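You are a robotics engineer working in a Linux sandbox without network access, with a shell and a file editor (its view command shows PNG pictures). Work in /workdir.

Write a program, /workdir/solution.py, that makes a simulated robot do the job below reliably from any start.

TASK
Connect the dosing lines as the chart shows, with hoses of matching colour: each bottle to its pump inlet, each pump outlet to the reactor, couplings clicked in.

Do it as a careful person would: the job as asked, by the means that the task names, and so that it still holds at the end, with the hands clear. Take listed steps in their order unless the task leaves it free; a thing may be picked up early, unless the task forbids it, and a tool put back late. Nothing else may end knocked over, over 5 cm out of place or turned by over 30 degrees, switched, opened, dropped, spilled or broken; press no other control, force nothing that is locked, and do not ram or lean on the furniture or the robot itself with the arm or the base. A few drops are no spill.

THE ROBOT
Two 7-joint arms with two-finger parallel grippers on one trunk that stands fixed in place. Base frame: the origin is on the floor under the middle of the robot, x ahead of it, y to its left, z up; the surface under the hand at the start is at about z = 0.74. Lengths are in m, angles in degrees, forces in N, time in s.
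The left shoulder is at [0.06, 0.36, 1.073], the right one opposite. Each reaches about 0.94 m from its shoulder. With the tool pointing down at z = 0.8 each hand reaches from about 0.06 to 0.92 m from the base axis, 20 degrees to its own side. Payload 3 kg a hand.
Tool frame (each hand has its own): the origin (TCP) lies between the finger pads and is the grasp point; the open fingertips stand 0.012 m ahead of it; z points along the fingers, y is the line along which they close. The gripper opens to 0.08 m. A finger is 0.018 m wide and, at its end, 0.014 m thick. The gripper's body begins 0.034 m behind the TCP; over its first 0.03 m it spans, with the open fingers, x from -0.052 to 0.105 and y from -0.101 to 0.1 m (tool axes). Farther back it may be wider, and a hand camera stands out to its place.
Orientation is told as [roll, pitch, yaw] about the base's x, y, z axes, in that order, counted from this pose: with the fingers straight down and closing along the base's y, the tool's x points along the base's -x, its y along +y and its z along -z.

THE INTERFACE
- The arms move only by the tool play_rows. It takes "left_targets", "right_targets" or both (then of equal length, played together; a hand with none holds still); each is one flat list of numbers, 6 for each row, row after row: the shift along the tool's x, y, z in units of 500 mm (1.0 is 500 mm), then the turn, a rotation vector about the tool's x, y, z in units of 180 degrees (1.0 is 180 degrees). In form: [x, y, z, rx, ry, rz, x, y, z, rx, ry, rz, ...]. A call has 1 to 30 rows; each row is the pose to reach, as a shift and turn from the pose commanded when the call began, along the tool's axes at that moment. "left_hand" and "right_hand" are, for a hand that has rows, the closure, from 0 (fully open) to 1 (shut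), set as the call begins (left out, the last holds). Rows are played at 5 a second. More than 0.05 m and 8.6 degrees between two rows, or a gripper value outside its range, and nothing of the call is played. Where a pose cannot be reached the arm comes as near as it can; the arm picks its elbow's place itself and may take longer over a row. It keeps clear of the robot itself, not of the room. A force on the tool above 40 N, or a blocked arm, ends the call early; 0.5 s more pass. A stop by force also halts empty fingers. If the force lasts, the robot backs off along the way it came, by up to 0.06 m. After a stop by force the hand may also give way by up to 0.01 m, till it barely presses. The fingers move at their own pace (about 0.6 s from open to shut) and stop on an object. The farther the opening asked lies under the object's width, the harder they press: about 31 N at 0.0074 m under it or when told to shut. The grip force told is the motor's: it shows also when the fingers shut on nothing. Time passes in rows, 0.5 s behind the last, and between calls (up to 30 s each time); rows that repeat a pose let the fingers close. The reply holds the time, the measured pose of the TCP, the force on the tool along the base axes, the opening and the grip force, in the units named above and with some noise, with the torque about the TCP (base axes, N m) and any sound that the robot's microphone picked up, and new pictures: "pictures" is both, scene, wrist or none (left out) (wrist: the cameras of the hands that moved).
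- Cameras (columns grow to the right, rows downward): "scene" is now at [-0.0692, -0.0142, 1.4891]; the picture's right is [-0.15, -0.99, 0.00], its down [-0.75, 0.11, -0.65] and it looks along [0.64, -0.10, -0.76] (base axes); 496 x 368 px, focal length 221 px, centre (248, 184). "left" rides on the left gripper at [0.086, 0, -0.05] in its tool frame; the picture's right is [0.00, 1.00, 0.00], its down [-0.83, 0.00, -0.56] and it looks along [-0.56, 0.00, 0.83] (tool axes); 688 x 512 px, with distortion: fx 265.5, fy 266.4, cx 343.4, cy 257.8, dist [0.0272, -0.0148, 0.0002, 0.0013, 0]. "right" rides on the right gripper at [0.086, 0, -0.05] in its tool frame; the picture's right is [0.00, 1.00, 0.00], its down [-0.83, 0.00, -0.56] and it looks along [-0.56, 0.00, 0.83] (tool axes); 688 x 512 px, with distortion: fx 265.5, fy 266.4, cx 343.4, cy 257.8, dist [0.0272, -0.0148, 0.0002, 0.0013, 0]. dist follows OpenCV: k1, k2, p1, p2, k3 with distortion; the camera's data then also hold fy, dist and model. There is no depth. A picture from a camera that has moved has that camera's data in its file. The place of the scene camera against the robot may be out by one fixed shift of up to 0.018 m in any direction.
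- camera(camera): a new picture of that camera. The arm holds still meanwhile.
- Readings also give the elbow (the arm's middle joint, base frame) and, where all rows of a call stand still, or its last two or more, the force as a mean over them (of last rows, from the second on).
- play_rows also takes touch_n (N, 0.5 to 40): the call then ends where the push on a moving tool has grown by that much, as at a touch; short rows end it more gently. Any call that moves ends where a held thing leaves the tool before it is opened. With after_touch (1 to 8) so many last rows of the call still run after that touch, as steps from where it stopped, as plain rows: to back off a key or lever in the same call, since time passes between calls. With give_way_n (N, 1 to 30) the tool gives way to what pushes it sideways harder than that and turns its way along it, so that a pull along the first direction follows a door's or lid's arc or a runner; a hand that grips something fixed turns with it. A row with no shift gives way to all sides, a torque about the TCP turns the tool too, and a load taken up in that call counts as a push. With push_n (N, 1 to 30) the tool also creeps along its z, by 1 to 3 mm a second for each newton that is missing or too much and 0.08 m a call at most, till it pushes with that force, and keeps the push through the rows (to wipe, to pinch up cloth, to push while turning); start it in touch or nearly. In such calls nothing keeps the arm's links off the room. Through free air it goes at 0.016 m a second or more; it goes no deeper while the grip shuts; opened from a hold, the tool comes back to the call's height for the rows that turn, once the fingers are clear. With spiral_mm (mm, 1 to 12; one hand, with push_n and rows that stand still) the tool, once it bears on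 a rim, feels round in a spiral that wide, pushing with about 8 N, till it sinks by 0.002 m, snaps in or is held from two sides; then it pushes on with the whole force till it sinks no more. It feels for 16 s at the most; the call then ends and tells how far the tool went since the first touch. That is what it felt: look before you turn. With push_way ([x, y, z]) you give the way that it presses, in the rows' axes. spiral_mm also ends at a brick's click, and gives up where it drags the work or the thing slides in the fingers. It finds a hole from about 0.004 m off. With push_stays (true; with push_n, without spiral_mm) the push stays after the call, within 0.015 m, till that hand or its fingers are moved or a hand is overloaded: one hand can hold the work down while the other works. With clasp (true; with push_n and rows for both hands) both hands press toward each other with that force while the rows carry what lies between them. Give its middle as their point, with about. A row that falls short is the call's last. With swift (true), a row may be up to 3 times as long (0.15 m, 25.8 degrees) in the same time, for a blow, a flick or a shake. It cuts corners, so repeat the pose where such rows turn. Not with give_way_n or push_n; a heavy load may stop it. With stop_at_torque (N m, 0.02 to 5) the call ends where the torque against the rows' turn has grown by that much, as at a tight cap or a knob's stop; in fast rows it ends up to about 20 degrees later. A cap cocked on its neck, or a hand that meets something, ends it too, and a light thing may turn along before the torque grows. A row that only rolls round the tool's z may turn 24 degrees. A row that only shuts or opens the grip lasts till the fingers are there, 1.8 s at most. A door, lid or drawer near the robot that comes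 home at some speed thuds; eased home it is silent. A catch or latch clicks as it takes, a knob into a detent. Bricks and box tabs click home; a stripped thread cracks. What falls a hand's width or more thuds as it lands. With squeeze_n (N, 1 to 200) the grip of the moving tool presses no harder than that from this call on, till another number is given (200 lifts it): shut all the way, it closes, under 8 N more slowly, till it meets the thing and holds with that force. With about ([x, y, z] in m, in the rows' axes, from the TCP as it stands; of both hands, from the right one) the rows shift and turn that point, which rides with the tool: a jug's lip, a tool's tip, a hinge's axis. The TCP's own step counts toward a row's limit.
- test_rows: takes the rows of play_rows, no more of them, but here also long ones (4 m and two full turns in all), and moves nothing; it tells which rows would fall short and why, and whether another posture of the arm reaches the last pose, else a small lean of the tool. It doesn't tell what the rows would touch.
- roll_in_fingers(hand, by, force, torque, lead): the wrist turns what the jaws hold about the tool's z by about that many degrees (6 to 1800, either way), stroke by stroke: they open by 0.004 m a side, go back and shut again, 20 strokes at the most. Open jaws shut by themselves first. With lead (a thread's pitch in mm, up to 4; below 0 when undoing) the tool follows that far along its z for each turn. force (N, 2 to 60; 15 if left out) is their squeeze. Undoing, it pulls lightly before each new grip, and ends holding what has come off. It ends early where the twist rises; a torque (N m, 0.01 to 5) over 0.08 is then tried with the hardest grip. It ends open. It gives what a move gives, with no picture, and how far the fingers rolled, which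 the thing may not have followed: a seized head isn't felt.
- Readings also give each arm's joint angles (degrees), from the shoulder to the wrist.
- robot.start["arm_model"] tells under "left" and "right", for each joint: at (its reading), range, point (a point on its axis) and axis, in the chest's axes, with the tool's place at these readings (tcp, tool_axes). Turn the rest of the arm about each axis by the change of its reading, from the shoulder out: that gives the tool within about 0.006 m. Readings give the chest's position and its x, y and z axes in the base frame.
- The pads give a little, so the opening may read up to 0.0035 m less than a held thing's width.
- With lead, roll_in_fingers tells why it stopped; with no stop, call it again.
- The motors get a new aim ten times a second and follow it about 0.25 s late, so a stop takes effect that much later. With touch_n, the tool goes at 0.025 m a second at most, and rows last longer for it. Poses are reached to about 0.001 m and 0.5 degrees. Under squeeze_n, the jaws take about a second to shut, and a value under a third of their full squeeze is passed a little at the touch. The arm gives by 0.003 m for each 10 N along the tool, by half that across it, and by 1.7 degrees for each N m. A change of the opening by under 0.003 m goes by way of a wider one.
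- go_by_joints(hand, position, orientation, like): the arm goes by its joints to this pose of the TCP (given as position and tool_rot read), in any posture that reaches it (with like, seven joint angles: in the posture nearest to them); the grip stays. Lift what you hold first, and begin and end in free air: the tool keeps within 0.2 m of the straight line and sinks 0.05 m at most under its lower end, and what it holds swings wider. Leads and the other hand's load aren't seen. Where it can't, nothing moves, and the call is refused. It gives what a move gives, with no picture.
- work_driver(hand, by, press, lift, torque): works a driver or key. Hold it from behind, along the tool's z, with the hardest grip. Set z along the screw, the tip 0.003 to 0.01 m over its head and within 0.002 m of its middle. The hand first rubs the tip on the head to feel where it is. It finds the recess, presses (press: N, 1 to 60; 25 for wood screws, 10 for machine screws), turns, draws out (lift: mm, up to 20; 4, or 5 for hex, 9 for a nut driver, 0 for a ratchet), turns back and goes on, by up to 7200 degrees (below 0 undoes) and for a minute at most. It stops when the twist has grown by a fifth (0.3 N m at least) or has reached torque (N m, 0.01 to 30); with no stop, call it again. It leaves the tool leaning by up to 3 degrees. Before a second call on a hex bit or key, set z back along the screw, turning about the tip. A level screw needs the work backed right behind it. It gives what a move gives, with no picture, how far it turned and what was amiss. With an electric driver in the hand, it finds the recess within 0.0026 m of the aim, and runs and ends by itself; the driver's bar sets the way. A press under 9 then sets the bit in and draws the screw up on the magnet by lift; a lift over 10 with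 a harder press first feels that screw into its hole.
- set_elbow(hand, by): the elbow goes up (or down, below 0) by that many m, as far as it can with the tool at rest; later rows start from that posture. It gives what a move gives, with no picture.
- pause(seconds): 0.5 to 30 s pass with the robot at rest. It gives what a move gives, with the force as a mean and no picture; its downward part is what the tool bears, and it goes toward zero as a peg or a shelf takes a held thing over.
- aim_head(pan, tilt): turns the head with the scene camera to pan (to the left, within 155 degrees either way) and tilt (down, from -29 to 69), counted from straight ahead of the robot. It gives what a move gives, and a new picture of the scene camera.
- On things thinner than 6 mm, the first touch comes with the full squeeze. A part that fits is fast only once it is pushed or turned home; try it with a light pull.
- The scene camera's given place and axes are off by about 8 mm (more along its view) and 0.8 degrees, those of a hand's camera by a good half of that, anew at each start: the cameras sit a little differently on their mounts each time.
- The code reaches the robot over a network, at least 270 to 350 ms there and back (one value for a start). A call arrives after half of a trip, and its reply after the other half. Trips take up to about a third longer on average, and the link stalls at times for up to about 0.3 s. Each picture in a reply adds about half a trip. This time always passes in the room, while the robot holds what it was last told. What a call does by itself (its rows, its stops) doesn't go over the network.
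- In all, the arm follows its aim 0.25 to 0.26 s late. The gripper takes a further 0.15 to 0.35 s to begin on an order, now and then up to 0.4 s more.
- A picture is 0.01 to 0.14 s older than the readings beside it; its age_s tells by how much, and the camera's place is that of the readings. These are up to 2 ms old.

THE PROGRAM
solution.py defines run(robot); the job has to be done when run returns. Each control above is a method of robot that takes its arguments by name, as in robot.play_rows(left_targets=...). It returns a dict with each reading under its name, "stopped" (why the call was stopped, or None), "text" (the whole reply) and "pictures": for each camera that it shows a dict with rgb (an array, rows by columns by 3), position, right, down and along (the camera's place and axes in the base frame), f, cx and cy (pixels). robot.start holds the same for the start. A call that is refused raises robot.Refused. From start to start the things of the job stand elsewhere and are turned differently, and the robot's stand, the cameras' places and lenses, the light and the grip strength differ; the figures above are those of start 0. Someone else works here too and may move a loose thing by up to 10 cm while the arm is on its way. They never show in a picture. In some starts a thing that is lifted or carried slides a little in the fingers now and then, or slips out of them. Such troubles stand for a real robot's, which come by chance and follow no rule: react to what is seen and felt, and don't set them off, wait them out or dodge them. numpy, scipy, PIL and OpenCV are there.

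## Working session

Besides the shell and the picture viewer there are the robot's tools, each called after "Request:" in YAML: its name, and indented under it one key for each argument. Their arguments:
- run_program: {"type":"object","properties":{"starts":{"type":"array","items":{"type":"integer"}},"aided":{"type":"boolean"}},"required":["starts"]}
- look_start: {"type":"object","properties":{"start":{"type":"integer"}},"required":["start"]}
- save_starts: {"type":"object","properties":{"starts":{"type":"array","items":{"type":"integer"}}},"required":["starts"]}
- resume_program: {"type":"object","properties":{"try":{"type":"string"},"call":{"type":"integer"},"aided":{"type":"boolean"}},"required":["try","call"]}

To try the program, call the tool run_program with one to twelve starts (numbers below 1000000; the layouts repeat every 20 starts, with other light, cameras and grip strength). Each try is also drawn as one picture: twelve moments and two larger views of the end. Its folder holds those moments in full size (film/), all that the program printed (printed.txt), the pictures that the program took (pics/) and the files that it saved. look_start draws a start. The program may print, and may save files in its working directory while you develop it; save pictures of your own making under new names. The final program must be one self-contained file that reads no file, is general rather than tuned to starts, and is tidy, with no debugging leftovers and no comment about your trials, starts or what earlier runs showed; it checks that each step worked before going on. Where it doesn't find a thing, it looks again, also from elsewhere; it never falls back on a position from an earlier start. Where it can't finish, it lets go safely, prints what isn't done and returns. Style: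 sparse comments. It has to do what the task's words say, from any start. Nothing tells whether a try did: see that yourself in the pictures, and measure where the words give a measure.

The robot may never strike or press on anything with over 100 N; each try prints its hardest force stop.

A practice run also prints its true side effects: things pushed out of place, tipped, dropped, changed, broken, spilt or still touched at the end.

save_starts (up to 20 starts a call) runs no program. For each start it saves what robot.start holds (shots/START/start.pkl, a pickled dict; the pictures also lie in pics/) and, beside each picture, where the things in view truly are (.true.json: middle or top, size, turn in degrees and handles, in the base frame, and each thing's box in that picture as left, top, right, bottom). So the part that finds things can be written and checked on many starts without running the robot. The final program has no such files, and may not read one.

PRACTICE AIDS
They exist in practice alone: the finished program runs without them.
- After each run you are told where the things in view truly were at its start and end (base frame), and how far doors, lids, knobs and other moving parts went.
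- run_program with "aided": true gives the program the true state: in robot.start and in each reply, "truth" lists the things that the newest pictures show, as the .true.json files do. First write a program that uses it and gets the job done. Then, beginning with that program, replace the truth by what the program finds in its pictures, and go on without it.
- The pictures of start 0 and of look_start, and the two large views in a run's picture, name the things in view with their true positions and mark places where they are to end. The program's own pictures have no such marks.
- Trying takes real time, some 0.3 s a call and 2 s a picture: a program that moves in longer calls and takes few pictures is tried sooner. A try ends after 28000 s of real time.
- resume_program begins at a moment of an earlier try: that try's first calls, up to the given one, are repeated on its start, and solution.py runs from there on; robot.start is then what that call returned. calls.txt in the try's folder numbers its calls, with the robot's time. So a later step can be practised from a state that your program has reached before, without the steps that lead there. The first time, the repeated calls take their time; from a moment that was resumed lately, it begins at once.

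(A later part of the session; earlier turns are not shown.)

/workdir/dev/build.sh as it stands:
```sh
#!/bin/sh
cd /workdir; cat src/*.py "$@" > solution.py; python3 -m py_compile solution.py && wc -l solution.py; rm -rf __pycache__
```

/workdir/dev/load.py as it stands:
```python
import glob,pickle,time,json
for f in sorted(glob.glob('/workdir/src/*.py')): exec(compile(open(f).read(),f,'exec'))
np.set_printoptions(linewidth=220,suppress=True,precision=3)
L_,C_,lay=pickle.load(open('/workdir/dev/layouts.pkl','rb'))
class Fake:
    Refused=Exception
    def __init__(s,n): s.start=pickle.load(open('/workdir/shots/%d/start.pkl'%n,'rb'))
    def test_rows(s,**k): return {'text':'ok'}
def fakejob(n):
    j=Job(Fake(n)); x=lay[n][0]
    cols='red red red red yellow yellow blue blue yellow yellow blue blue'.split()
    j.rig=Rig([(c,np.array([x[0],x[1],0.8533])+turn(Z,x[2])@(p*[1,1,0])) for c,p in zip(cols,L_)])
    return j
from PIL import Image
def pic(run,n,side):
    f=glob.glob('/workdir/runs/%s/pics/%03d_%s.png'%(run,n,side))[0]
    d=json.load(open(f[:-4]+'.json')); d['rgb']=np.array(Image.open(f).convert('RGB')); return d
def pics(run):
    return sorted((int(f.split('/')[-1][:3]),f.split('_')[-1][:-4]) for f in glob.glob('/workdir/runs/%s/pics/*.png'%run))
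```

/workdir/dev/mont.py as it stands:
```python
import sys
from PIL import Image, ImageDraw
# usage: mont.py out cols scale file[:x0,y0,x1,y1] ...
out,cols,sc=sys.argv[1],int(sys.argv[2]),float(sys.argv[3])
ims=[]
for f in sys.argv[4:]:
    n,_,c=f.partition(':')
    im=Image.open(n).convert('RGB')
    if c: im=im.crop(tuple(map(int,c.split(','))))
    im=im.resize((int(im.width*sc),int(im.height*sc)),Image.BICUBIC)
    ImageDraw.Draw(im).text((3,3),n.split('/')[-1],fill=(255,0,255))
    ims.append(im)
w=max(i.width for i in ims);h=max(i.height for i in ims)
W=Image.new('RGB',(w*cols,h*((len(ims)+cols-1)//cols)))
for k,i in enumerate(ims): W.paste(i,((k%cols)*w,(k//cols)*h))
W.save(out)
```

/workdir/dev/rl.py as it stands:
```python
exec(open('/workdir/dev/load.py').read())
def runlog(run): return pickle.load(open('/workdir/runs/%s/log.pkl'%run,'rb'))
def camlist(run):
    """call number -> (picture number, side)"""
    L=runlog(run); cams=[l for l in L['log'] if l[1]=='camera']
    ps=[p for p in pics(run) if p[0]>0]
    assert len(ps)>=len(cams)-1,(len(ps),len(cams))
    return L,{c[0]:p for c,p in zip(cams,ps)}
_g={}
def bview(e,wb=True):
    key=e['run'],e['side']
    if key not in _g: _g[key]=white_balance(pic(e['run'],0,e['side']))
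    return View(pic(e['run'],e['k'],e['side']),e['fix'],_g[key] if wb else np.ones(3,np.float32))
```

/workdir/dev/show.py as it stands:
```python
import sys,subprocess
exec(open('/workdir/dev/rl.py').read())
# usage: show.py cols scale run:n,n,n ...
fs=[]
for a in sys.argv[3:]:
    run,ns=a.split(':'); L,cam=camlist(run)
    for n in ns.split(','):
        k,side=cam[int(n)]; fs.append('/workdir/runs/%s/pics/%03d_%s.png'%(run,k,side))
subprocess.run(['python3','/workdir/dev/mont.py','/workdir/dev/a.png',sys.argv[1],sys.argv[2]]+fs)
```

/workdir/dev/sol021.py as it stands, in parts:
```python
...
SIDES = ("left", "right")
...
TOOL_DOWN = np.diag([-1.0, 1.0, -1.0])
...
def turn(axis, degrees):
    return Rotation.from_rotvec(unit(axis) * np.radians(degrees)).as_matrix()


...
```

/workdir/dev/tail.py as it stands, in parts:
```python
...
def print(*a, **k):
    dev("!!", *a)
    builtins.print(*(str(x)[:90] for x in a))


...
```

View /workdir/dev/a.png

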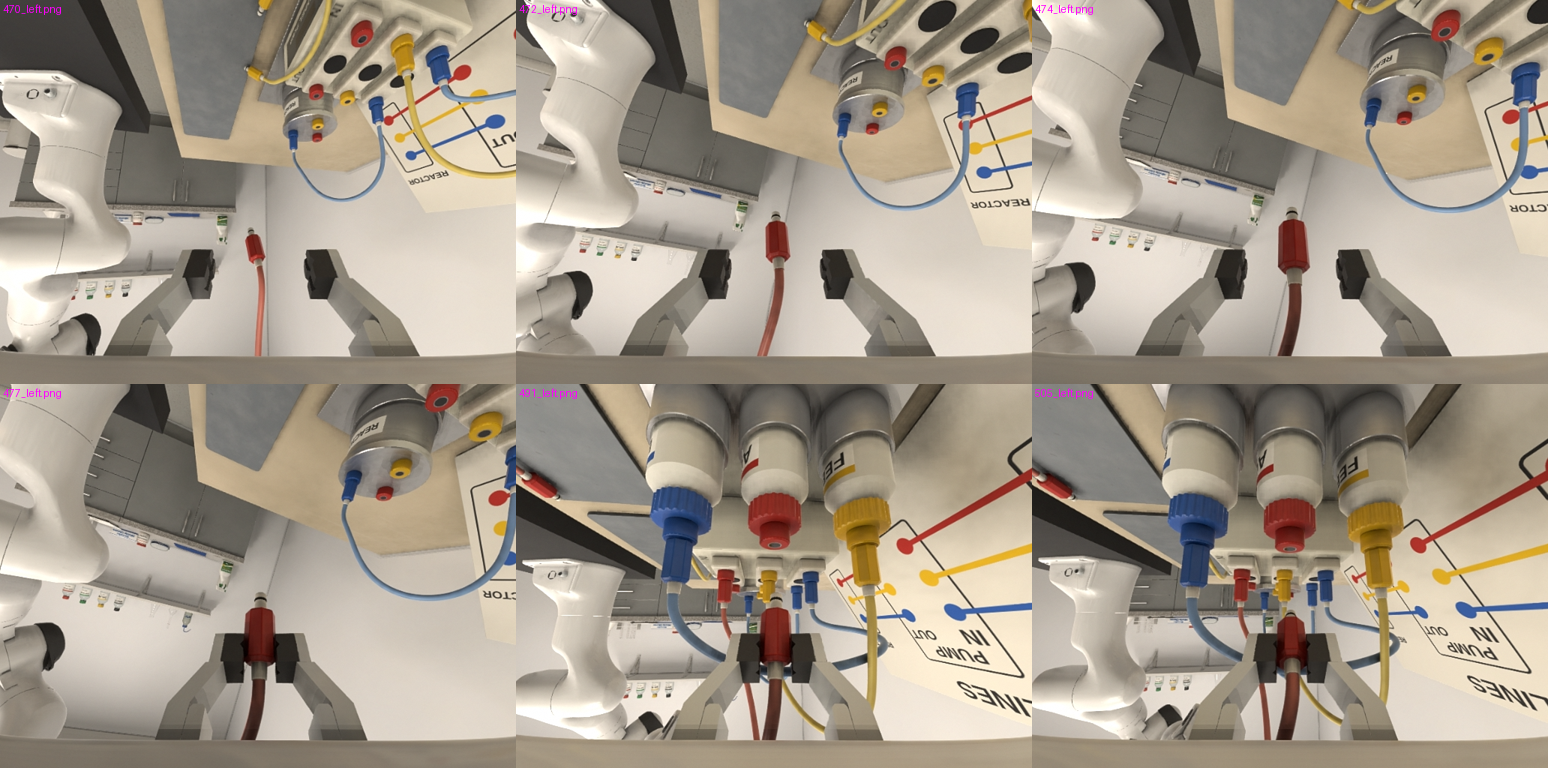

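```bash
cd /workdir && grep -E "held #|sight #" runs/021_start33/dev.txt | sed -n '25,100p' | cut -c1-140 | grep -A3 -B3 -E "#(184|295|300) "; cat > dev/t41.py <<'E'
exec(open('/workdir/dev/rl.py').read())
L=runlog('022_start1')
for l in L['log']:
    if l[0] in (170,183):
        for t in l[3]['truth']: print(t)
        print()
E
python3 dev/t41.py | cut -c1-400 | grep -i blue
```

```text
    held #169 right s 0.0237 out 0.0074 slant 43.8 err [ 0.5  0.6 -0.8] true tilt 0 q [0.75] seen 0.0067 43.3
    held #172 right s 0.0241 out 0.0074 slant 43.8 err [ 0.9 -0.  -0.6] true tilt 1 q [0.75] seen 0.0063 44.2
    held #179 left s 0.0260 out 0.0081 slant 43.8 err [ 0.5  1.9 -1.8] true tilt 3 q [0.74] seen 0.0093 43.7
    held #184 left s 0.0237 out 0.0081 slant 43.8 err [-0.7  3.7 -1.9] true tilt 6 q [0.7] seen 0.0110 43.6
    sight #208 [ 0.4019 -0.0634  1.0373] tilt 0.0 err [ 0.9 -2.4 -1.7] true tilt 1 q 0.94
    sight #210 [ 0.4018 -0.0629  1.0379] tilt 0.0 err [ 0.8 -1.9 -1.1] true tilt 1 q 0.95
    sight #212 [ 0.4015 -0.0639  1.0373] tilt 0.0 err [ 0.5  0.1 -1.7] true tilt 1 q 0.96
--
    held #286 left s 0.0247 out 0.0076 slant 43.9 err [ 122.6 -168.2  280.8] true tilt 90 q [0.73] seen 0.0069 42.8
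    held #287 right s 0.0262 out 0.0082 slant 43.9 err [130.5  40.8 160.1] true tilt 90 q [0.61] seen 0.0098 43.7
    held #290 right s 0.0262 out 0.0082 slant 43.9 err [ -63.  -173.   -87.7] true tilt 0 q [0.68] seen 0.0104 43.0
    held #295 right s 0.0229 out 0.0082 slant 43.9 err [ -64.4 -171.9  -85.2] true tilt 0 q [0.65] seen 0.0104 43.5
    held #300 right s 0.0206 out 0.0117 slant 43.7 err [ -60.2 -168.8  -85.6] true tilt 0 q [0.69] seen 0.0117 43.7
    held #307 left s 0.0246 out 0.0076 slant 43.9 err [ 0.3 -1.4 -1.8] true tilt 1 q [0.75] seen 0.0073 42.7
    sight #329 [ 0.4    -0.0545  1.0416] tilt 0.0 err [ 2.  -2.5 -1.4] true tilt 1 q 0.95
    sight #331 [ 0.3992 -0.0539  1.0419] tilt 0.0 err [ 1.2 -1.9 -1.1] true tilt 0 q 0.94
{'name': 'blue hose', 'centre': [0.401, 0.101, 1.192], 'corners': [[0.388, 0.039, 1.101], [0.389, 0.039, 1.094], [0.411, 0.192, 1.188], [0.411, 0.192, 1.188]], 'top_z': 1.248}
{'name': 'blue coupling', 'centre': [0.413, 0.194, 1.163], 'size': [0.016, 0.016, 0.04], 'yaw': -69.0, 'tilt': 5, 'foot_top_z': [1.142, 1.184]}
{'name': 'blue coupling', 'centre': [0.401, 0.054, 1.06], 'size': [0.016, 0.016, 0.04], 'yaw': -124.0, 'tilt': 32, 'foot_top_z': [1.039, 1.081]}
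{'name': 'blue hose', 'centre': [0.556, -0.08, 0.95], 'corners': [[0.514, -0.158, 0.891], [0.514, -0.158, 0.891], [0.597, -0.028, 0.92], [0.595, -0.027, 0.949]], 'top_z': 1.0}
{'name': 'blue coupling', 'centre': [0.513, -0.158, 0.859], 'size': [0.016, 0.016, 0.04], 'yaw': -93.0, 'tilt': 1, 'foot_top_z': [0.839, 0.879]}
{'name': 'blue hose', 'centre': [0.401, -0.055, 1.225], 'corners': [[0.361, -0.095, 1.329], [0.361, -0.095, 1.329], [0.421, -0.041, 1.112], [0.421, -0.041, 1.112]], 'top_z': 1.34}
{'name': 'blue coupling', 'centre': [0.404, -0.048, 1.054], 'size': [0.016, 0.016, 0.04], 'yaw': -139.0, 'tilt': 19, 'foot_top_z': [1.032, 1.076]}
{'name': 'blue coupling', 'centre': [0.364, -0.082, 1.3], 'size': [0.016, 0.016, 0.04], 'yaw': -125.0, 'tilt': 24, 'foot_top_z': [1.277, 1.322]}
{'name': 'blue hose', 'centre': [0.556, -0.08, 0.95], 'corners': [[0.514, -0.158, 0.891], [0.514, -0.158, 0.891], [0.597, -0.028, 0.92], [0.595, -0.027, 0.949]], 'top_z': 1.0}
{'name': 'blue coupling', 'centre': [0.598, -0.03, 0.859], 'size': [0.016, 0.016, 0.04], 'yaw': -40.0, 'tilt': 1, 'foot_top_z': [0.839, 0.879]}
{'name': 'blue coupling', 'centre': [0.513, -0.158, 0.859], 'size': [0.016, 0.016, 0.04], 'yaw': -93.0, 'tilt': 1, 'foot_top_z': [0.839, 0.879]}
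```

```bash
cd /workdir && cat dev/bench.py dev/mkbench.py dev/bench2.py
```

```text
exec(open('/workdir/dev/rl.py').read())
import sys
from multiprocessing import Pool
cv2.setNumThreads(1)
B=[e for e in pickle.load(open('/workdir/dev/bench019.pkl','rb')) if e['kind']!='lying' and np.linalg.norm(e['centre']-e['pose'][0])<(0.04 if e['kind']=='measure' else 0.2) and (e['kind']=='measure' or e['centre'][2]>0.95)][::int(sys.argv[1])]
exec(sys.argv[2] if len(sys.argv)>2 else '')
def one(e):
    v=bview(e); rng=np.random.default_rng(e['n'])
    true=e['centre']-0.006*Z-0.0014*Z
    if e['kind']=='sight':
        c,q=find_coupling(v,e['colour'],(true+rng.normal(0,0.002,3),HANGING),0.03); c=plumbed(c)
    else:
        place,frame=e['pose']; sl=e['held'][1] if 41<e['held'][1]<47 else 44
        g=((true-place)@frame*[1,0,1]+turn(Y,sl)@(rng.normal(0,0.001,3)*[1,0,1]))
        c,q=fit_coupling([v],e['colour'],(place+frame@g,frame@turn(Y,sl)),0.004,2)
    err=c[0]-0.006*c[1][:,2]-e['centre']+0.0014*Z
    d=unit((true-v.place)*[1,1,0])
    return np.r_[1000*err@d,1000*err@np.cross(Z,d),1000*err[2],q,np.linalg.norm(true-v.place)]
t=time.time()
with Pool(2) as p: R=np.array(p.map(one,B))
print(time.time()-t)
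pickle.dump((B,R),open('/tmp/R.pkl','wb'))
for kind in('sight','measure'):
    for col in COLOURS:
        k=np.array([e['kind']==kind and e['colour']==col for e in B]); r=R[k]
        print(kind,col,len(r),'mean',r[:,:4].mean(0).round(2),'sd',r[:,:4].std(0).round(2),'max',np.abs(r[:,:3]).max(0).round(1),'minq',r[:,3].min().round(2))
for i in np.argsort(-np.abs(R[:,0]))[:12]: e=B[i]; print(e['run'],e['n'],e['k'],e['side'],e['kind'],e['colour'],e['tilt'],R[i])
exec(open('/workdir/dev/rl.py').read())
import sys
B=[]
for d in sorted(glob.glob('/workdir/runs/%s_start*'%sys.argv[1])):
    run=d.split('/')[-1]
    L,m=camlist(run)
    for n,control,who,now,state in L['log']:
        if control!='camera' or n not in m: continue
        k,side=m[n]
        kind='sight' if 'sight' in who else 'measure' if 'measure' in who else 'lying' if 'lying' in who else None
        if not kind: continue
        pose=np.array(now[side+'_position']),Rotation.from_euler('xyz',now[side+'_tool_rot'],degrees=True).as_matrix()@TOOL_DOWN
        e=dict(run=run,n=n,k=k,side=side,kind=kind,pose=pose,fix=L['fix'][side],held=state['held'].get(side),truth=now.get('truth',[]),ports=L['ports'])
        if kind!='lying':
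            c=[t for t in now['truth'] if 'coupling' in t['name']]
            if not c: continue
            t=min(c,key=lambda t:np.linalg.norm(np.array(t['centre'])-pose[0]))
            e.update(colour=t['name'].split()[0],centre=np.array(t['centre']),tilt=t.get('tilt'),yaw=t.get('yaw'))
        B.append(e)
pickle.dump(B,open('/workdir/dev/bench%s.pkl'%sys.argv[1],'wb'))
import collections; print(collections.Counter(e['kind'] for e in B))
exec(open('/workdir/dev/rl.py').read())
import sys
from multiprocessing import Pool
cv2.setNumThreads(1)
B=[e for e in pickle.load(open('/workdir/dev/bench019.pkl','rb')) if e['kind']=='lying']
seen=set(); B2=[]
for e in B:
    key=(e['run'],e['side'],tuple(e['pose'][0].round(2)),len([t for t in e['truth'] if 'coupling' in t['name'] and t['centre'][2]<0.77]))
    if key not in seen: seen.add(key); B2.append(e)
B=B2[::int(sys.argv[1])]
exec(sys.argv[2] if len(sys.argv)>2 else '')
def one(e):
    v=bview(e); rig=Rig(e['ports']); out=[]
    for col in COLOURS:
        hs=find_hoses(v,col,rig)
        cs=[np.array(t['centre']) for t in e['truth'] if t['name']==col+' coupling' and t['centre'][2]<0.77]
        used=set()
        for h in hs:
            way=unit(h[2]-h[12]); 
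            d=[np.linalg.norm((c-h[0])[:2]) for c in cs]
            if not d or min(d)>0.04:
                ends=[np.array(k) for t in lay[int(e['run'].split('start')[1])%20][1] if t['name']==col+' hose' for k in t['corners']]
                if min(np.linalg.norm(k-h[7]) for k in ends)>0.04: out.append(('false',col,h[0].round(3),len(h)))
                continue
            i=int(np.argmin(d)); used.add(i); c=cs[i]
            hh=[t for t in e['truth'] if t['name']==col+' hose']
            lat=np.nan
            if hh:
                t=min(hh,key=lambda t:min(np.linalg.norm(np.array(k)-c) for k in t['corners'])); a,b=np.array(t['corners'][0]),np.array(t['corners'][2])
                lat=np.cross(unit(b-a),h[19]-a)[2]
            out.append(('ok',col,1000*(h[0]-c)@way,1000*lat,np.linalg.norm(v.place-h[19]),len(h)))
        for i,c in enumerate(cs):
            px=v.project(c)[0]
            if i not in used and 15<px[0]<673 and 25<px[1]<490 and np.linalg.norm(c-v.place)<0.6: out.append(('miss',col,c,px.round(),np.linalg.norm(c-v.place).round(2)))
    return out
t=time.time()
with Pool(2) as p: R=p.map(one,B)
print(len(B),time.time()-t)
for col in COLOURS:
    for near in (1,0):
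        r=np.array([o[2:] for r in R for o in r if o[0]=='ok' and o[1]==col and (o[4]<0.25)==near])
        print(col,near,len(r),'along',r[:,0].mean().round(1),r[:,0].min().round(1),r[:,0].max().round(1),'lat',np.nanstd(r[:,1]).round(1),np.nanmax(np.abs(r[:,1])).round(1),'len',r[:,3].max())
F=[(e['run'],e['k'],e['side'],o) for e,r in zip(B,R) for o in r if o[0]=='false']; M=[(e['run'],e['k'],e['side'],e['pose'][0][2].round(2),o) for e,r in zip(B,R) for o in r if o[0]=='miss']
print(len(F),'false',len(M),'miss',len([m for m in M if m[3]>1]))
for f in F[:15]: print(f)
for f in [m for m in M if m[3]>1][::6][:20]: print(f)
```

```bash
cd /workdir && cat > dev/t42.py <<'E'
exec(open('/workdir/dev/rl.py').read())
import sys
for d in sorted(glob.glob('/workdir/runs/%s_start*'%sys.argv[1])):
    run=d.split('/')[-1]; L=runlog(run); last={}; out=[]
    for n,control,who,now,state in L['log']:
        for s in SIDES:
            if not (0.0115<now[s+'_finger_gap']<0.02): last.pop(s,None)
        if control=='play_rows' and 'press' in who:
            for s in SIDES:
                if s in last: last[s]=last[s][:2]+(True,)
        if control!='camera' or 'measure' not in who: continue
        for s in SIDES:
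            if s not in state['held'] or not (0.0115<now[s+'_finger_gap']<0.02): continue
            p=np.array(now[s+'_position']); A=Rotation.from_euler('xyz',now[s+'_tool_rot'],degrees=True).as_matrix()@TOOL_DOWN
            c=[(np.array(t['centre'])-p)@A for t in now['truth'] if 'coupling' in t['name'] and np.linalg.norm(np.array(t['centre'])-p)<0.03]
            if not c: continue
            c=c[0]@turn(Y,44)*1000
            if s in last and np.linalg.norm((c-last[s][1])[[0,2]])>1.6: out.append((n,s[0],(c-last[s][1]).round(1).tolist(),'pushed' if last[s][2] else ''))
            last[s]=(n,c,False)
    print(run,out)
E
python3 dev/t42.py 021; python3 dev/t42.py 022; python3 dev/t42.py 019
```

```text
021_start1 []
021_start14 []
021_start23 [(131, 'l', [-2.0, -1.4, -1.2], 'pushed')]
021_start24 []
021_start27 []
021_start31 []
021_start33 [(184, 'l', [-1.9, 1.0, -2.4], 'pushed')]
021_start35 []
021_start36 []
021_start37 []
021_start38 []
021_start39 [(131, 'l', [-0.9, 0.2, -3.4], 'pushed'), (236, 'r', [1.1, -0.2, 1.3], ''), (344, 'l', [0.8, 0.1, 1.7], '')]
022_start0 []
022_start1 [(200, 'r', [-6.9, -0.1, -15.0], 'pushed'), (206, 'r', [-0.9, 0.3, -1.7], 'pushed'), (540, 'l', [-2.2, 0.2, -1.7], 'pushed'), (593, 'l', [-7.4, 0.5, -9.5], 'pushed')]
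022_start10 [(275, 'r', [-1.8, -0.4, 0.3], '')]
022_start15 []
022_start16 []
022_start17 [(384, 'l', [-0.5, -0.2, -3.6], 'pushed'), (434, 'l', [2.2, -0.6, -1.3], 'pushed')]
022_start18 [(206, 'l', [1.5, 0.2, -1.2], 'pushed')]
022_start2 []
022_start3 []
022_start4 []
022_start5 []
022_start7 [(192, 'r', [-3.5, 0.4, -5.4], 'pushed')]
019_start0 []
019_start1 [(129, 'l', [-2.2, 0.8, -0.5], 'pushed')]
019_start10 []
019_start12 [(329, 'l', [-1.6, -0.3, -0.5], 'pushed')]
019_start14 []
019_start2 []
019_start4 []
019_start5 []
019_start6 []
019_start7 []
019_start8 []
019_start9 []
```

```bash
cd /workdir && sh dev/build.sh dev/tail.py
```

```text
1172 solution.py
```

Request:
run_program:
  starts: [5000,5002,5005,5006,5008,5009,5010,5012,731563,280417,99911,451234]

```text
start 5000: the program ran to its end; ended at 724 s after 349 calls; force stops 0; side effects: none; picture: runs/023_start5000/film.png
truly, at the start (base frame, m): red hose middle [0.404, 0.118, 0.75]; red coupling middle [0.411, 0.298, 0.754], turned 132.0 degrees; red coupling middle [0.396, -0.062, 0.754], turned 130.0 degrees; yellow hose middle [0.451, 0.116, 0.75]; yellow coupling middle [0.458, 0.296, 0.754], turned 132.0 degrees; yellow coupling middle [0.443, -0.064, 0.754], turned 130.0 degrees; blue hose middle [0.498, 0.114, 0.75]; blue coupling middle [0.505, 0.294, 0.754], turned 132.0 degrees; blue coupling middle [0.49, -0.066, 0.754], turned 130.0 degrees; yellow hose middle [0.402, -0.371, 0.75]; yellow coupling middle [0.407, -0.191, 0.754], turned 133.0 degrees; yellow coupling middle [0.397, -0.551, 0.754], turned 131.0 degrees; blue hose middle [0.449, -0.372, 0.75]; blue coupling middle [0.454, -0.192, 0.754], turned 133.0 degrees; blue coupling middle [0.444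, -0.552, 0.754], turned 131.0 degrees; red hose middle [0.496, -0.373, 0.75]
truly, at the end (base frame, m): red hose middle [0.638, -0.235, 0.951]; red coupling middle [0.677, -0.309, 0.859], turned -90.0 degrees; yellow hose middle [0.645, -0.206, 0.955]; yellow coupling middle [0.651, -0.182, 0.859], turned -37.0 degrees; yellow coupling middle [0.65, -0.259, 0.859], turned -45.0 degrees; blue hose middle [0.656, -0.226, 0.949]; blue coupling middle [0.705, -0.181, 0.86], turned -16.0 degrees; blue coupling middle [0.62, -0.308, 0.859], turned -92.0 degrees; yellow hose middle [0.688, -0.049, 0.951]; yellow coupling middle [0.706, 0.03, 0.86], turned -92.0 degrees; yellow coupling middle [0.649, -0.092, 0.859], turned -127.0 degrees; blue hose middle [0.637, -0.049, 0.947]; blue coupling middle [0.581, 0.027, 0.86], turned -91.0 degrees; blue coupling middle [0.703, -0.091, 0.859], turned -136.0 degrees; red hose middle [0.641, -0.054, 0.946]; red coupling middle [0.643, 0.028, 0.86], turned -94.0 degrees

start 5002: the program ran to its end; ended at 739 s after 349 calls; force stops 0; side effects: none; picture: runs/023_start5002/film.png
truly, at the start (base frame, m): red hose middle [0.297, 0.215, 0.75]; red coupling middle [0.303, 0.395, 0.754], turned 133.0 degrees; red coupling middle [0.29, 0.036, 0.754], turned 130.0 degrees; yellow hose middle [0.344, 0.214, 0.75]; yellow coupling middle [0.35, 0.394, 0.754], turned 133.0 degrees; yellow coupling middle [0.337, 0.034, 0.754], turned 130.0 degrees; blue hose middle [0.391, 0.212, 0.75]; blue coupling middle [0.397, 0.392, 0.754], turned 133.0 degrees; blue coupling middle [0.384, 0.032, 0.754], turned 130.0 degrees; yellow hose middle [0.297, -0.249, 0.75]; yellow coupling middle [0.299, -0.069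, 0.754], turned 134.0 degrees; yellow coupling middle [0.294, -0.429, 0.754], turned 131.0 degrees; blue hose middle [0.344, -0.249, 0.75]; blue coupling middle [0.346, -0.069, 0.754], turned 134.0 degrees; blue coupling middle [0.341, -0.429, 0.754], turned 131.0 degrees; red hose middle [0.391, -0.25, 0.75]
truly, at the end (base frame, m): red hose middle [0.553, -0.134, 0.95]; red coupling middle [0.497, -0.078, 0.859], turned -16.0 degrees; red coupling middle [0.576, -0.205, 0.859], turned -74.0 degrees; yellow hose middle [0.581, -0.118, 0.948]; yellow coupling middle [0.547, -0.156, 0.859], turned -40.0 degrees; blue hose middle [0.584, 0.086, 0.92]; blue coupling middle [0.486, 0.132, 0.86], turned -99.0 degrees; blue coupling middle [0.605, 0.011, 0.859], turned -144.0 degrees; yellow hose middle [0.602, 0.074, 0.95]; yellow coupling middle [0.61, 0.131, 0.86], turned -102.0 degrees; yellow coupling middle [0.551, 0.011, 0.859], turned -140.0 degrees; blue hose middle [0.564, -0.134, 0.951]; blue coupling middle [0.605, -0.079, 0.859], turned -18.0 degrees; blue coupling middle [0.518, -0.205, 0.859], turned -92.0 degrees; red hose middle [0.534, 0.059, 0.953]; red coupling middle [0.548, 0.132, 0.86], turned -91.0 degrees

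start 5005: the program ran to its end; ended at 748 s after 355 calls; force stops 0; side effects: none; picture: runs/023_start5005/film.png
truly, at the start (base frame, m): red hose middle [0.298, 0.207, 0.75]; red coupling middle [0.304, 0.387, 0.754], turned 133.0 degrees; red coupling middle [0.292, 0.027, 0.754], turned 130.0 degrees; yellow hose middle [0.345, 0.205, 0.75]; yellow coupling middle [0.351, 0.385, 0.754], turned 133.0 degrees; yellow coupling middle [0.339, 0.026, 0.754], turned 130.0 degrees; blue hose middle [0.392, 0.204, 0.75]; blue coupling middle [0.398, 0.384, 0.754], turned 133.0 degrees; blue coupling middle [0.386, 0.024, 0.754], turned 130.0 degrees; yellow hose middle [0.3, -0.287, 0.75]; yellow coupling middle [0.297, -0.107, 0.754], turned 136.0 degrees; yellow coupling middle [0.303, -0.467, 0.754], turned 133.0 degrees; blue hose middle [0.347, -0.286, 0.75]; blue coupling middle [0.344, -0.106, 0.754], turned 136.0 degrees; blue coupling middle [0.35, -0.466, 0.754], turned 133.0 degrees; red hose middle [0.394, -0.286, 0.75]
truly, at the end (base frame, m): red hose middle [0.538, -0.133, 0.951]; red coupling middle [0.485, -0.075, 0.859], turned -20.0 degrees; red coupling middle [0.562, -0.203, 0.859], turned -85.0 degrees; yellow hose middle [0.572, -0.115, 0.947]; yellow coupling middle [0.536, -0.152, 0.86], turned 138.0 degrees; blue hose middle [0.572, 0.091, 0.918]; blue coupling middle [0.473, 0.135, 0.86], turned -102.0 degrees; blue coupling middle [0.593, 0.015, 0.859], turned -146.0 degrees; yellow hose middle [0.597, 0.072, 0.946]; yellow coupling middle [0.597, 0.135, 0.86], turned -145.0 degrees; blue hose middle [0.548, -0.127, 0.95]; blue coupling middle [0.593, -0.075, 0.859], turned -62.0 degrees; blue coupling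 middle [0.505, -0.2, 0.859], turned -95.0 degrees; red hose middle [0.518, 0.064, 0.954]; red coupling middle [0.536, 0.135, 0.86], turned -93.0 degrees; red coupling middle [0.485, 0.015, 0.859], turned -121.0 degrees

start 5006: the program ran to its end; ended at 702 s after 351 calls; force stops 0; side effects: none; picture: runs/023_start5006/film.png
truly, at the start (base frame, m): red hose middle [0.303, 0.195, 0.75]; red coupling middle [0.303, 0.375, 0.754], turned 135.0 degrees; red coupling middle [0.303, 0.015, 0.754], turned 132.0 degrees; yellow hose middle [0.35, 0.195, 0.75]; yellow coupling middle [0.35, 0.375, 0.754], turned 135.0 degrees; yellow coupling middle [0.35, 0.015, 0.754], turned 132.0 degrees; blue hose middle [0.397, 0.195, 0.75]; blue coupling middle [0.397, 0.375, 0.754], turned 135.0 degrees; blue coupling middle [0.397, 0.015, 0.754], turned 132.0 degrees; yellow hose middle [0.294, -0.269, 0.75]; yellow coupling middle [0.3, -0.089, 0.754], turned 133.0 degrees; yellow coupling middle [0.287, -0.449, 0.754], turned 130.0 degrees; blue hose middle [0.34, -0.27, 0.75]; blue coupling middle [0.347, -0.09, 0.754], turned 133.0 degrees; blue coupling middle [0.334, -0.45, 0.754], turned 130.0 degrees; red hose middle [0.387, -0.272, 0.75]
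truly, at the end (base frame, m): red hose middle [0.535, -0.136, 0.952]; red coupling middle [0.485, -0.075, 0.859], turned -20.0 degrees; red coupling middle [0.564, -0.202, 0.859], turned -80.0 degrees; yellow hose middle [0.537, -0.098, 0.955]; yellow coupling middle [0.535, -0.152, 0.859], turned -50.0 degrees; blue hose middle [0.571, 0.089, 0.923]; blue coupling middle [0.473, 0.135, 0.86], turned -99.0 degrees; blue coupling middle [0.593, 0.015, 0.859], turned -146.0 degrees; yellow hose middle [0.587, 0.076, 0.951]; yellow coupling middle [0.597, 0.135, 0.86], turned -100.0 degrees; yellow coupling middle [0.539, 0.015, 0.859], turned -142.0 degrees; blue hose middle [0.545, -0.123, 0.949]; blue coupling middle [0.593, -0.075, 0.859], turned -38.0 degrees; blue coupling middle [0.506, -0.202, 0.859], turned -90.0 degrees; red hose middle [0.519, 0.064, 0.953]; red coupling middle [0.535, 0.135, 0.86], turned -96.0 degrees

start 5008: the program ran to its end; ended at 718 s after 352 calls; force stops 0; side effects: none; picture: runs/023_start5008/film.png
truly, at the start (base frame, m): red hose middle [0.289, 0.058, 0.75]; red coupling middle [0.291, 0.238, 0.754], turned 134.0 degrees; red coupling middle [0.288, -0.122, 0.754], turned 132.0 degrees; yellow hose middle [0.336, 0.057, 0.75]; yellow coupling middle [0.338, 0.237, 0.754], turned 134.0 degrees; yellow coupling middle [0.335, -0.123, 0.754], turned 132.0 degrees; blue hose middle [0.383, 0.057, 0.75]; blue coupling middle [0.385, 0.237, 0.754], turned 134.0 degrees; blue coupling middle [0.382, -0.123, 0.754], turned 132.0 degrees; yellow hose middle [0.291, -0.414, 0.75]; yellow coupling middle [0.293, -0.234, 0.754], turned 134.0 degrees; yellow coupling middle [0.288, -0.594, 0.754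], turned 131.0 degrees; blue hose middle [0.338, -0.415, 0.75]; blue coupling middle [0.34, -0.235, 0.754], turned 134.0 degrees; blue coupling middle [0.335, -0.595, 0.754], turned 131.0 degrees; red hose middle [0.385, -0.415, 0.75]
truly, at the end (base frame, m): red hose middle [0.534, -0.29, 0.952]; red coupling middle [0.487, -0.222, 0.859], turned -22.0 degrees; red coupling middle [0.569, -0.348, 0.859], turned -80.0 degrees; yellow hose middle [0.592, -0.069, 0.949]; yellow coupling middle [0.597, -0.01, 0.86], turned -111.0 degrees; yellow coupling middle [0.54, -0.132, 0.859], turned -141.0 degrees; blue hose middle [0.572, -0.056, 0.918]; blue coupling middle [0.473, -0.012, 0.86], turned -103.0 degrees; blue coupling middle [0.594, -0.131, 0.859], turned -145.0 degrees; yellow hose middle [0.537, -0.241, 0.953]; yellow coupling middle [0.542, -0.221, 0.859], turned -33.0 degrees; yellow coupling middle [0.539, -0.299, 0.859], turned -50.0 degrees; blue hose middle [0.606, -0.3, 0.895]; blue coupling middle [0.596, -0.221, 0.859], turned -25.0 degrees; blue coupling middle [0.511, -0.349, 0.86], turned -95.0 degrees; red hose middle [0.522, -0.085, 0.953]

start 5009: the program ran to its end; ended at 801 s after 369 calls; force stops 0; side effects: none; picture: runs/023_start5009/film.png
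truly, at the start (base frame, m): red hose middle [0.287, 0.247, 0.75]; red coupling middle [0.283, 0.427, 0.754], turned 136.0 degrees; red coupling middle [0.291, 0.067, 0.754], turned 134.0 degrees; yellow hose middle [0.334, 0.248, 0.75]; yellow coupling middle [0.33, 0.428, 0.754], turned 136.0 degrees; yellow coupling middle [0.338, 0.068, 0.754], turned 134.0 degrees; blue hose middle [0.381, 0.249, 0.75]; blue coupling middle [0.377, 0.429, 0.754], turned 136.0 degrees; blue coupling middle [0.385, 0.069, 0.754], turned 134.0 degrees; yellow hose middle [0.303, -0.205, 0.75]; yellow coupling middle [0.303, -0.025, 0.754], turned 135.0 degrees; yellow coupling middle [0.303, -0.385, 0.754], turned 132.0 degrees; blue hose middle [0.35, -0.205, 0.75]; blue coupling middle [0.35, -0.025, 0.754], turned 135.0 degrees; blue coupling middle [0.35, -0.385, 0.754], turned 132.0 degrees; red hose middle [0.397, -0.205, 0.75]
truly, at the end (base frame, m): red hose middle [0.516, 0.116, 0.954]; red coupling middle [0.535, 0.185, 0.86], turned -86.0 degrees; red coupling middle [0.485, 0.065, 0.859], turned -125.0 degrees; yellow hose middle [0.587, 0.108, 0.949]; yellow coupling middle [0.539, 0.065, 0.859], turned 33.0 degrees; yellow coupling middle [0.598, 0.185, 0.86], turned 84.0 degrees; blue hose middle [0.571, 0.139, 0.922]; blue coupling middle [0.473, 0.185, 0.86], turned -100.0 degrees; blue coupling middle [0.593, 0.065, 0.859], turned -149.0 degrees; yellow hose middle [0.536, -0.054, 0.957]; yellow coupling middle [0.539, -0.025, 0.859], turned -37.0 degrees; yellow coupling middle [0.535, -0.102, 0.859], turned -49.0 degrees; blue hose middle [0.548, -0.072, 0.949]; blue coupling middle [0.593, -0.025, 0.859], turned -47.0 degrees; blue coupling middle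 [0.506, -0.152, 0.859], turned -91.0 degrees; red hose middle [0.533, -0.094, 0.951]
the hose no longer lies where it was seen
the hose no longer lies where it was seen

start 5010: the program ran to its end; ended at 747 s after 349 calls; force stops 0; side effects: none; picture: runs/023_start5010/film.png
truly, at the start (base frame, m): red hose middle [0.301, 0.095, 0.75]; red coupling middle [0.295, 0.274, 0.754], turned 137.0 degrees; red coupling middle [0.308, -0.085, 0.754], turned 134.0 degrees; yellow hose middle [0.348, 0.096, 0.75]; yellow coupling middle [0.342, 0.276, 0.754], turned 137.0 degrees; yellow coupling middle [0.355, -0.084, 0.754], turned 134.0 degrees; blue hose middle [0.395, 0.098, 0.75]; blue coupling middle [0.389, 0.278, 0.754], turned 137.0 degrees; blue coupling middle [0.402, -0.082, 0.754], turned 134.0 degrees; yellow hose middle [0.303, -0.355, 0.75]; yellow coupling middle [0.303, -0.175, 0.754], turned 135.0 degrees; yellow coupling middle [0.303, -0.535, 0.754], turned 132.0 degrees; blue hose middle [0.35, -0.355, 0.75]; blue coupling middle [0.35, -0.175, 0.754], turned 135.0 degrees; blue coupling middle [0.35, -0.535, 0.754], turned 132.0 degrees; red hose middle [0.397, -0.355, 0.75]
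truly, at the end (base frame, m): red hose middle [0.527, -0.028, 0.954]; red coupling middle [0.542, 0.041, 0.86], turned -87.0 degrees; red coupling middle [0.491, -0.079, 0.859], turned -122.0 degrees; yellow hose middle [0.598, -0.018, 0.949]; yellow coupling middle [0.604, 0.04, 0.86], turned -86.0 degrees; yellow coupling middle [0.545, -0.08, 0.859], turned -136.0 degrees; blue hose middle [0.575, -0.006, 0.927]; blue coupling middle [0.48, 0.041, 0.86], turned -98.0 degrees; blue coupling middle [0.599, -0.08, 0.859], turned -149.0 degrees; yellow hose middle [0.536, -0.193, 0.955]; yellow coupling middle [0.544, -0.169, 0.859], turned -42.0 degrees; yellow coupling middle [0.54, -0.247, 0.859], turned -51.0 degrees; blue hose middle [0.546, -0.214, 0.948]; blue coupling middle [0.598, -0.17, 0.859], turned -38.0 degrees; blue coupling middle [0.51, -0.296, 0.859], turned -84.0 degrees; red hose middle [0.535, -0.235, 0.952]

start 5012: the program ran to its end; ended at 713 s after 351 calls; force stops 0; side effects: none; picture: runs/023_start5012/film.png
truly, at the start (base frame, m): red hose middle [0.303, 0.247, 0.75]; red coupling middle [0.3, 0.427, 0.754], turned 135.0 degrees; red coupling middle [0.305, 0.067, 0.754], turned 133.0 degrees; yellow hose middle [0.35, 0.248, 0.75]; yellow coupling middle [0.347, 0.428, 0.754], turned 135.0 degrees; yellow coupling middle [0.352, 0.068, 0.754], turned 133.0 degrees; blue hose middle [0.397, 0.248, 0.75]; blue coupling middle [0.394, 0.428, 0.754], turned 135.0 degrees; blue coupling middle [0.399, 0.068, 0.754], turned 133.0 degrees; yellow hose middle [0.3, -0.209, 0.75]; yellow coupling middle [0.296, -0.029, 0.754], turned 136.0 degrees; yellow coupling middle [0.305, -0.389, 0.754], turned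 134.0 degrees; blue hose middle [0.347, -0.208, 0.75]; blue coupling middle [0.343, -0.028, 0.754], turned 136.0 degrees; blue coupling middle [0.352, -0.388, 0.754], turned 134.0 degrees; red hose middle [0.394, -0.207, 0.75]
truly, at the end (base frame, m): red hose middle [0.513, 0.118, 0.956]; red coupling middle [0.535, 0.186, 0.86], turned -88.0 degrees; red coupling middle [0.484, 0.065, 0.861], turned -120.0 degrees; yellow hose middle [0.589, 0.104, 0.946]; yellow coupling middle [0.539, 0.065, 0.859], turned 30.0 degrees; yellow coupling middle [0.597, 0.185, 0.86], turned 86.0 degrees; blue hose middle [0.548, -0.07, 0.948]; blue coupling middle [0.593, -0.025, 0.859], turned -53.0 degrees; blue coupling middle [0.506, -0.151, 0.859], turned -92.0 degrees; yellow hose middle [0.535, -0.052, 0.956]; yellow coupling middle [0.535, -0.102, 0.859], turned -53.0 degrees; blue hose middle [0.565, 0.136, 0.933]; blue coupling middle [0.473, 0.186, 0.86], turned -88.0 degrees; blue coupling middle [0.593, 0.065, 0.859], turned -156.0 degrees; red hose middle [0.533, -0.095, 0.951]; red coupling middle [0.485, -0.025, 0.859], turned -45.0 degrees

start 731563: the program ran to its end; ended at 720 s after 348 calls; force stops 0; side effects: none; picture: runs/023_start731563/film.png
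truly, at the start (base frame, m): red hose middle [0.305, 0.247, 0.75]; red coupling middle [0.307, 0.427, 0.754], turned 134.0 degrees; red coupling middle [0.302, 0.067, 0.754], turned 131.0 degrees; yellow hose middle [0.352, 0.246, 0.75]; yellow coupling middle [0.354, 0.426, 0.754], turned 134.0 degrees; yellow coupling middle [0.349, 0.066, 0.754], turned 131.0 degrees; blue hose middle [0.399, 0.245, 0.75]; blue coupling middle [0.401, 0.425, 0.754], turned 134.0 degrees; blue coupling middle [0.396, 0.065, 0.754], turned 131.0 degrees; yellow hose middle [0.294, -0.229, 0.75]; yellow coupling middle [0.284, -0.049, 0.754], turned 138.0 degrees; yellow coupling middle [0.304, -0.408, 0.754], turned 135.0 degrees; blue hose middle [0.341, -0.226, 0.75]; blue coupling middle [0.331, -0.046, 0.754], turned 138.0 degrees; blue coupling middle [0.351, -0.406, 0.754], turned 135.0 degrees; red hose middle [0.388, -0.224, 0.75]
truly, at the end (base frame, m): red hose middle [0.517, 0.103, 0.954]; red coupling middle [0.537, 0.173, 0.86], turned -90.0 degrees; red coupling middle [0.489, 0.052, 0.859], turned -120.0 degrees; yellow hose middle [0.588, 0.096, 0.949]; yellow coupling middle [0.599, 0.175, 0.86], turned 85.0 degrees; blue hose middle [0.558, -0.087, 0.95]; blue coupling middle [0.598, -0.036, 0.859], turned -37.0 degrees; blue coupling middle [0.514, -0.166, 0.86], turned -95.0 degrees; yellow hose middle [0.546, -0.068, 0.957]; yellow coupling middle [0.544, -0.037, 0.859], turned -49.0 degrees; yellow coupling middle [0.54, -0.115, 0.859], turned -52.0 degrees; blue hose middle [0.573, 0.127, 0.922]; blue coupling middle [0.475, 0.172, 0.86], turned -109.0 degrees; blue coupling middle [0.597, 0.054, 0.859], turned -157.0 degrees; red hose middle [0.544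, -0.104, 0.949]; red coupling middle [0.49, -0.038, 0.859], turned -45.0 degrees

start 280417: the program ran to its end; ended at 703 s after 348 calls; force stops 0; side effects: none; picture: runs/023_start280417/film.png
truly, at the start (base frame, m): red hose middle [0.396, 0.185, 0.75]; red coupling middle [0.398, 0.365, 0.754], turned 134.0 degrees; red coupling middle [0.394, 0.005, 0.754], turned 132.0 degrees; yellow hose middle [0.443, 0.185, 0.75]; yellow coupling middle [0.445, 0.365, 0.754], turned 134.0 degrees; yellow coupling middle [0.441, 0.005, 0.754], turned 132.0 degrees; blue hose middle [0.49, 0.184, 0.75]; blue coupling middle [0.492, 0.364, 0.754], turned 134.0 degrees; blue coupling middle [0.488, 0.004, 0.754], turned 132.0 degrees; yellow hose middle [0.386, -0.29, 0.75]; yellow coupling middle [0.39, -0.11, 0.754], turned 134.0 degrees; blue hose middle [0.433, -0.29, 0.75]; blue coupling middle [0.437, -0.11, 0.754], turned 134.0 degrees; blue coupling middle [0.43, -0.47, 0.754], turned 131.0 degrees; red hose middle [0.48, -0.291, 0.75]; red coupling middle [0.484, -0.111, 0.754], turned 134.0 degrees
truly, at the end (base frame, m): red hose middle [0.626, -0.176, 0.951]; red coupling middle [0.585, -0.125, 0.859], turned -36.0 degrees; red coupling middle [0.663, -0.252, 0.859], turned -93.0 degrees; yellow hose middle [0.634, -0.147, 0.955]; yellow coupling middle [0.639, -0.125, 0.859], turned -31.0 degrees; yellow coupling middle [0.635, -0.202, 0.859], turned -50.0 degrees; blue hose middle [0.643, -0.17, 0.949]; blue coupling middle [0.693, -0.125, 0.859], turned -39.0 degrees; blue coupling middle [0.606, -0.252, 0.859], turned -91.0 degrees; yellow hose middle [0.682, 0.006, 0.95]; yellow coupling middle [0.697, 0.085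, 0.86], turned -89.0 degrees; yellow coupling middle [0.639, -0.035, 0.859], turned -123.0 degrees; blue hose middle [0.634, 0.01, 0.947]; blue coupling middle [0.573, 0.086, 0.86], turned -87.0 degrees; blue coupling middle [0.693, -0.035, 0.859], turned -136.0 degrees; red hose middle [0.628, 0.006, 0.949]

start 99911: the program ran to its end; ended at 773 s after 363 calls; force stops 0; side effects: none; picture: runs/023_start99911/film.png
truly, at the start (base frame, m): red hose middle [0.296, 0.28, 0.75]; red coupling middle [0.299, 0.1, 0.754], turned 133.0 degrees; yellow hose middle [0.343, 0.281, 0.75]; yellow coupling middle [0.34, 0.461, 0.754], turned 136.0 degrees; yellow coupling middle [0.346, 0.101, 0.754], turned 133.0 degrees; blue hose middle [0.39, 0.282, 0.75]; blue coupling middle [0.387, 0.462, 0.754], turned 136.0 degrees; blue coupling middle [0.393, 0.102, 0.754], turned 133.0 degrees; yellow hose middle [0.278, -0.184, 0.75]; yellow coupling middle [0.279, -0.004, 0.754], turned 135.0 degrees; yellow coupling middle [0.278, -0.364, 0.754], turned 132.0 degrees; blue hose middle [0.325, -0.184, 0.75]; blue coupling middle [0.326, -0.004, 0.754], turned 135.0 degrees; blue coupling middle [0.325, -0.364, 0.754], turned 132.0 degrees; red hose middle [0.372, -0.184, 0.75]; red coupling middle [0.373, -0.004, 0.754], turned 135.0 degrees
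truly, at the end (base frame, m): red hose middle [0.526, 0.112, 0.954]; red coupling middle [0.546, 0.182, 0.86], turned -89.0 degrees; red coupling middle [0.493, 0.063, 0.859], turned -147.0 degrees; yellow hose middle [0.603, 0.099, 0.942]; yellow coupling middle [0.547, 0.062, 0.859], turned 27.0 degrees; yellow coupling middle [0.608, 0.181, 0.86], turned 94.0 degrees; blue hose middle [0.544, -0.072, 0.947]; blue coupling middle [0.599, -0.029, 0.859], turned -40.0 degrees; blue coupling middle [0.51, -0.155, 0.859], turned -94.0 degrees; yellow hose middle [0.532, -0.056, 0.955]; yellow coupling middle [0.539, -0.106, 0.859], turned 144.0 degrees; yellow coupling middle [0.545, -0.028, 0.859], turned 126.0 degrees; blue hose middle [0.578, 0.133, 0.927]; blue coupling middle [0.484, 0.183, 0.86], turned -96.0 degrees; blue coupling middle [0.601, 0.06, 0.859], turned -160.0 degrees; red hose middle [0.53, -0.1, 0.952]
the hose no longer lies where it was seen

start 451234: the program ran to its end; ended at 737 s after 351 calls; force stops 0; side effects: none; picture: runs/023_start451234/film.png
truly, at the start (base frame, m): red hose middle [0.291, 0.1, 0.75]; red coupling middle [0.283, 0.28, 0.754], turned 137.0 degrees; red coupling middle [0.299, -0.08, 0.754], turned 135.0 degrees; yellow hose middle [0.338, 0.102, 0.75]; yellow coupling middle [0.33, 0.282, 0.754], turned 137.0 degrees; yellow coupling middle [0.346, -0.078, 0.754], turned 135.0 degrees; blue hose middle [0.385, 0.104, 0.75]; blue coupling middle [0.377, 0.284, 0.754], turned 137.0 degrees; blue coupling middle [0.393, -0.075, 0.754], turned 135.0 degrees; yellow hose middle [0.297, -0.38, 0.75]; yellow coupling middle [0.293, -0.2, 0.754], turned 136.0 degrees; blue hose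 middle [0.344, -0.379, 0.75]; blue coupling middle [0.34, -0.199, 0.754], turned 136.0 degrees; blue coupling middle [0.347, -0.559, 0.754], turned 133.0 degrees; red hose middle [0.391, -0.378, 0.75]; red coupling middle [0.387, -0.198, 0.754], turned 136.0 degrees
truly, at the end (base frame, m): red hose middle [0.527, -0.062, 0.948]; red coupling middle [0.533, 0.015, 0.86], turned -90.0 degrees; red coupling middle [0.483, -0.105, 0.859], turned -126.0 degrees; yellow hose middle [0.589, -0.043, 0.949]; yellow coupling middle [0.595, 0.015, 0.86], turned -104.0 degrees; blue hose middle [0.567, -0.032, 0.926]; blue coupling middle [0.471, 0.015, 0.86], turned -103.0 degrees; blue coupling middle [0.591, -0.106, 0.859], turned -144.0 degrees; yellow hose middle [0.525, -0.218, 0.953]; yellow coupling middle [0.533, -0.272, 0.859], turned -50.0 degrees; blue hose middle [0.6, -0.276, 0.897]; blue coupling middle [0.591, -0.195, 0.859], turned -26.0 degrees; blue coupling middle [0.504, -0.322, 0.859], turned -87.0 degrees; red hose middle [0.523, -0.27, 0.952]; red coupling middle [0.482, -0.196, 0.859], turned -45.0 degrees; red coupling middle [0.561, -0.323, 0.859], turned -85.0 degrees
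```

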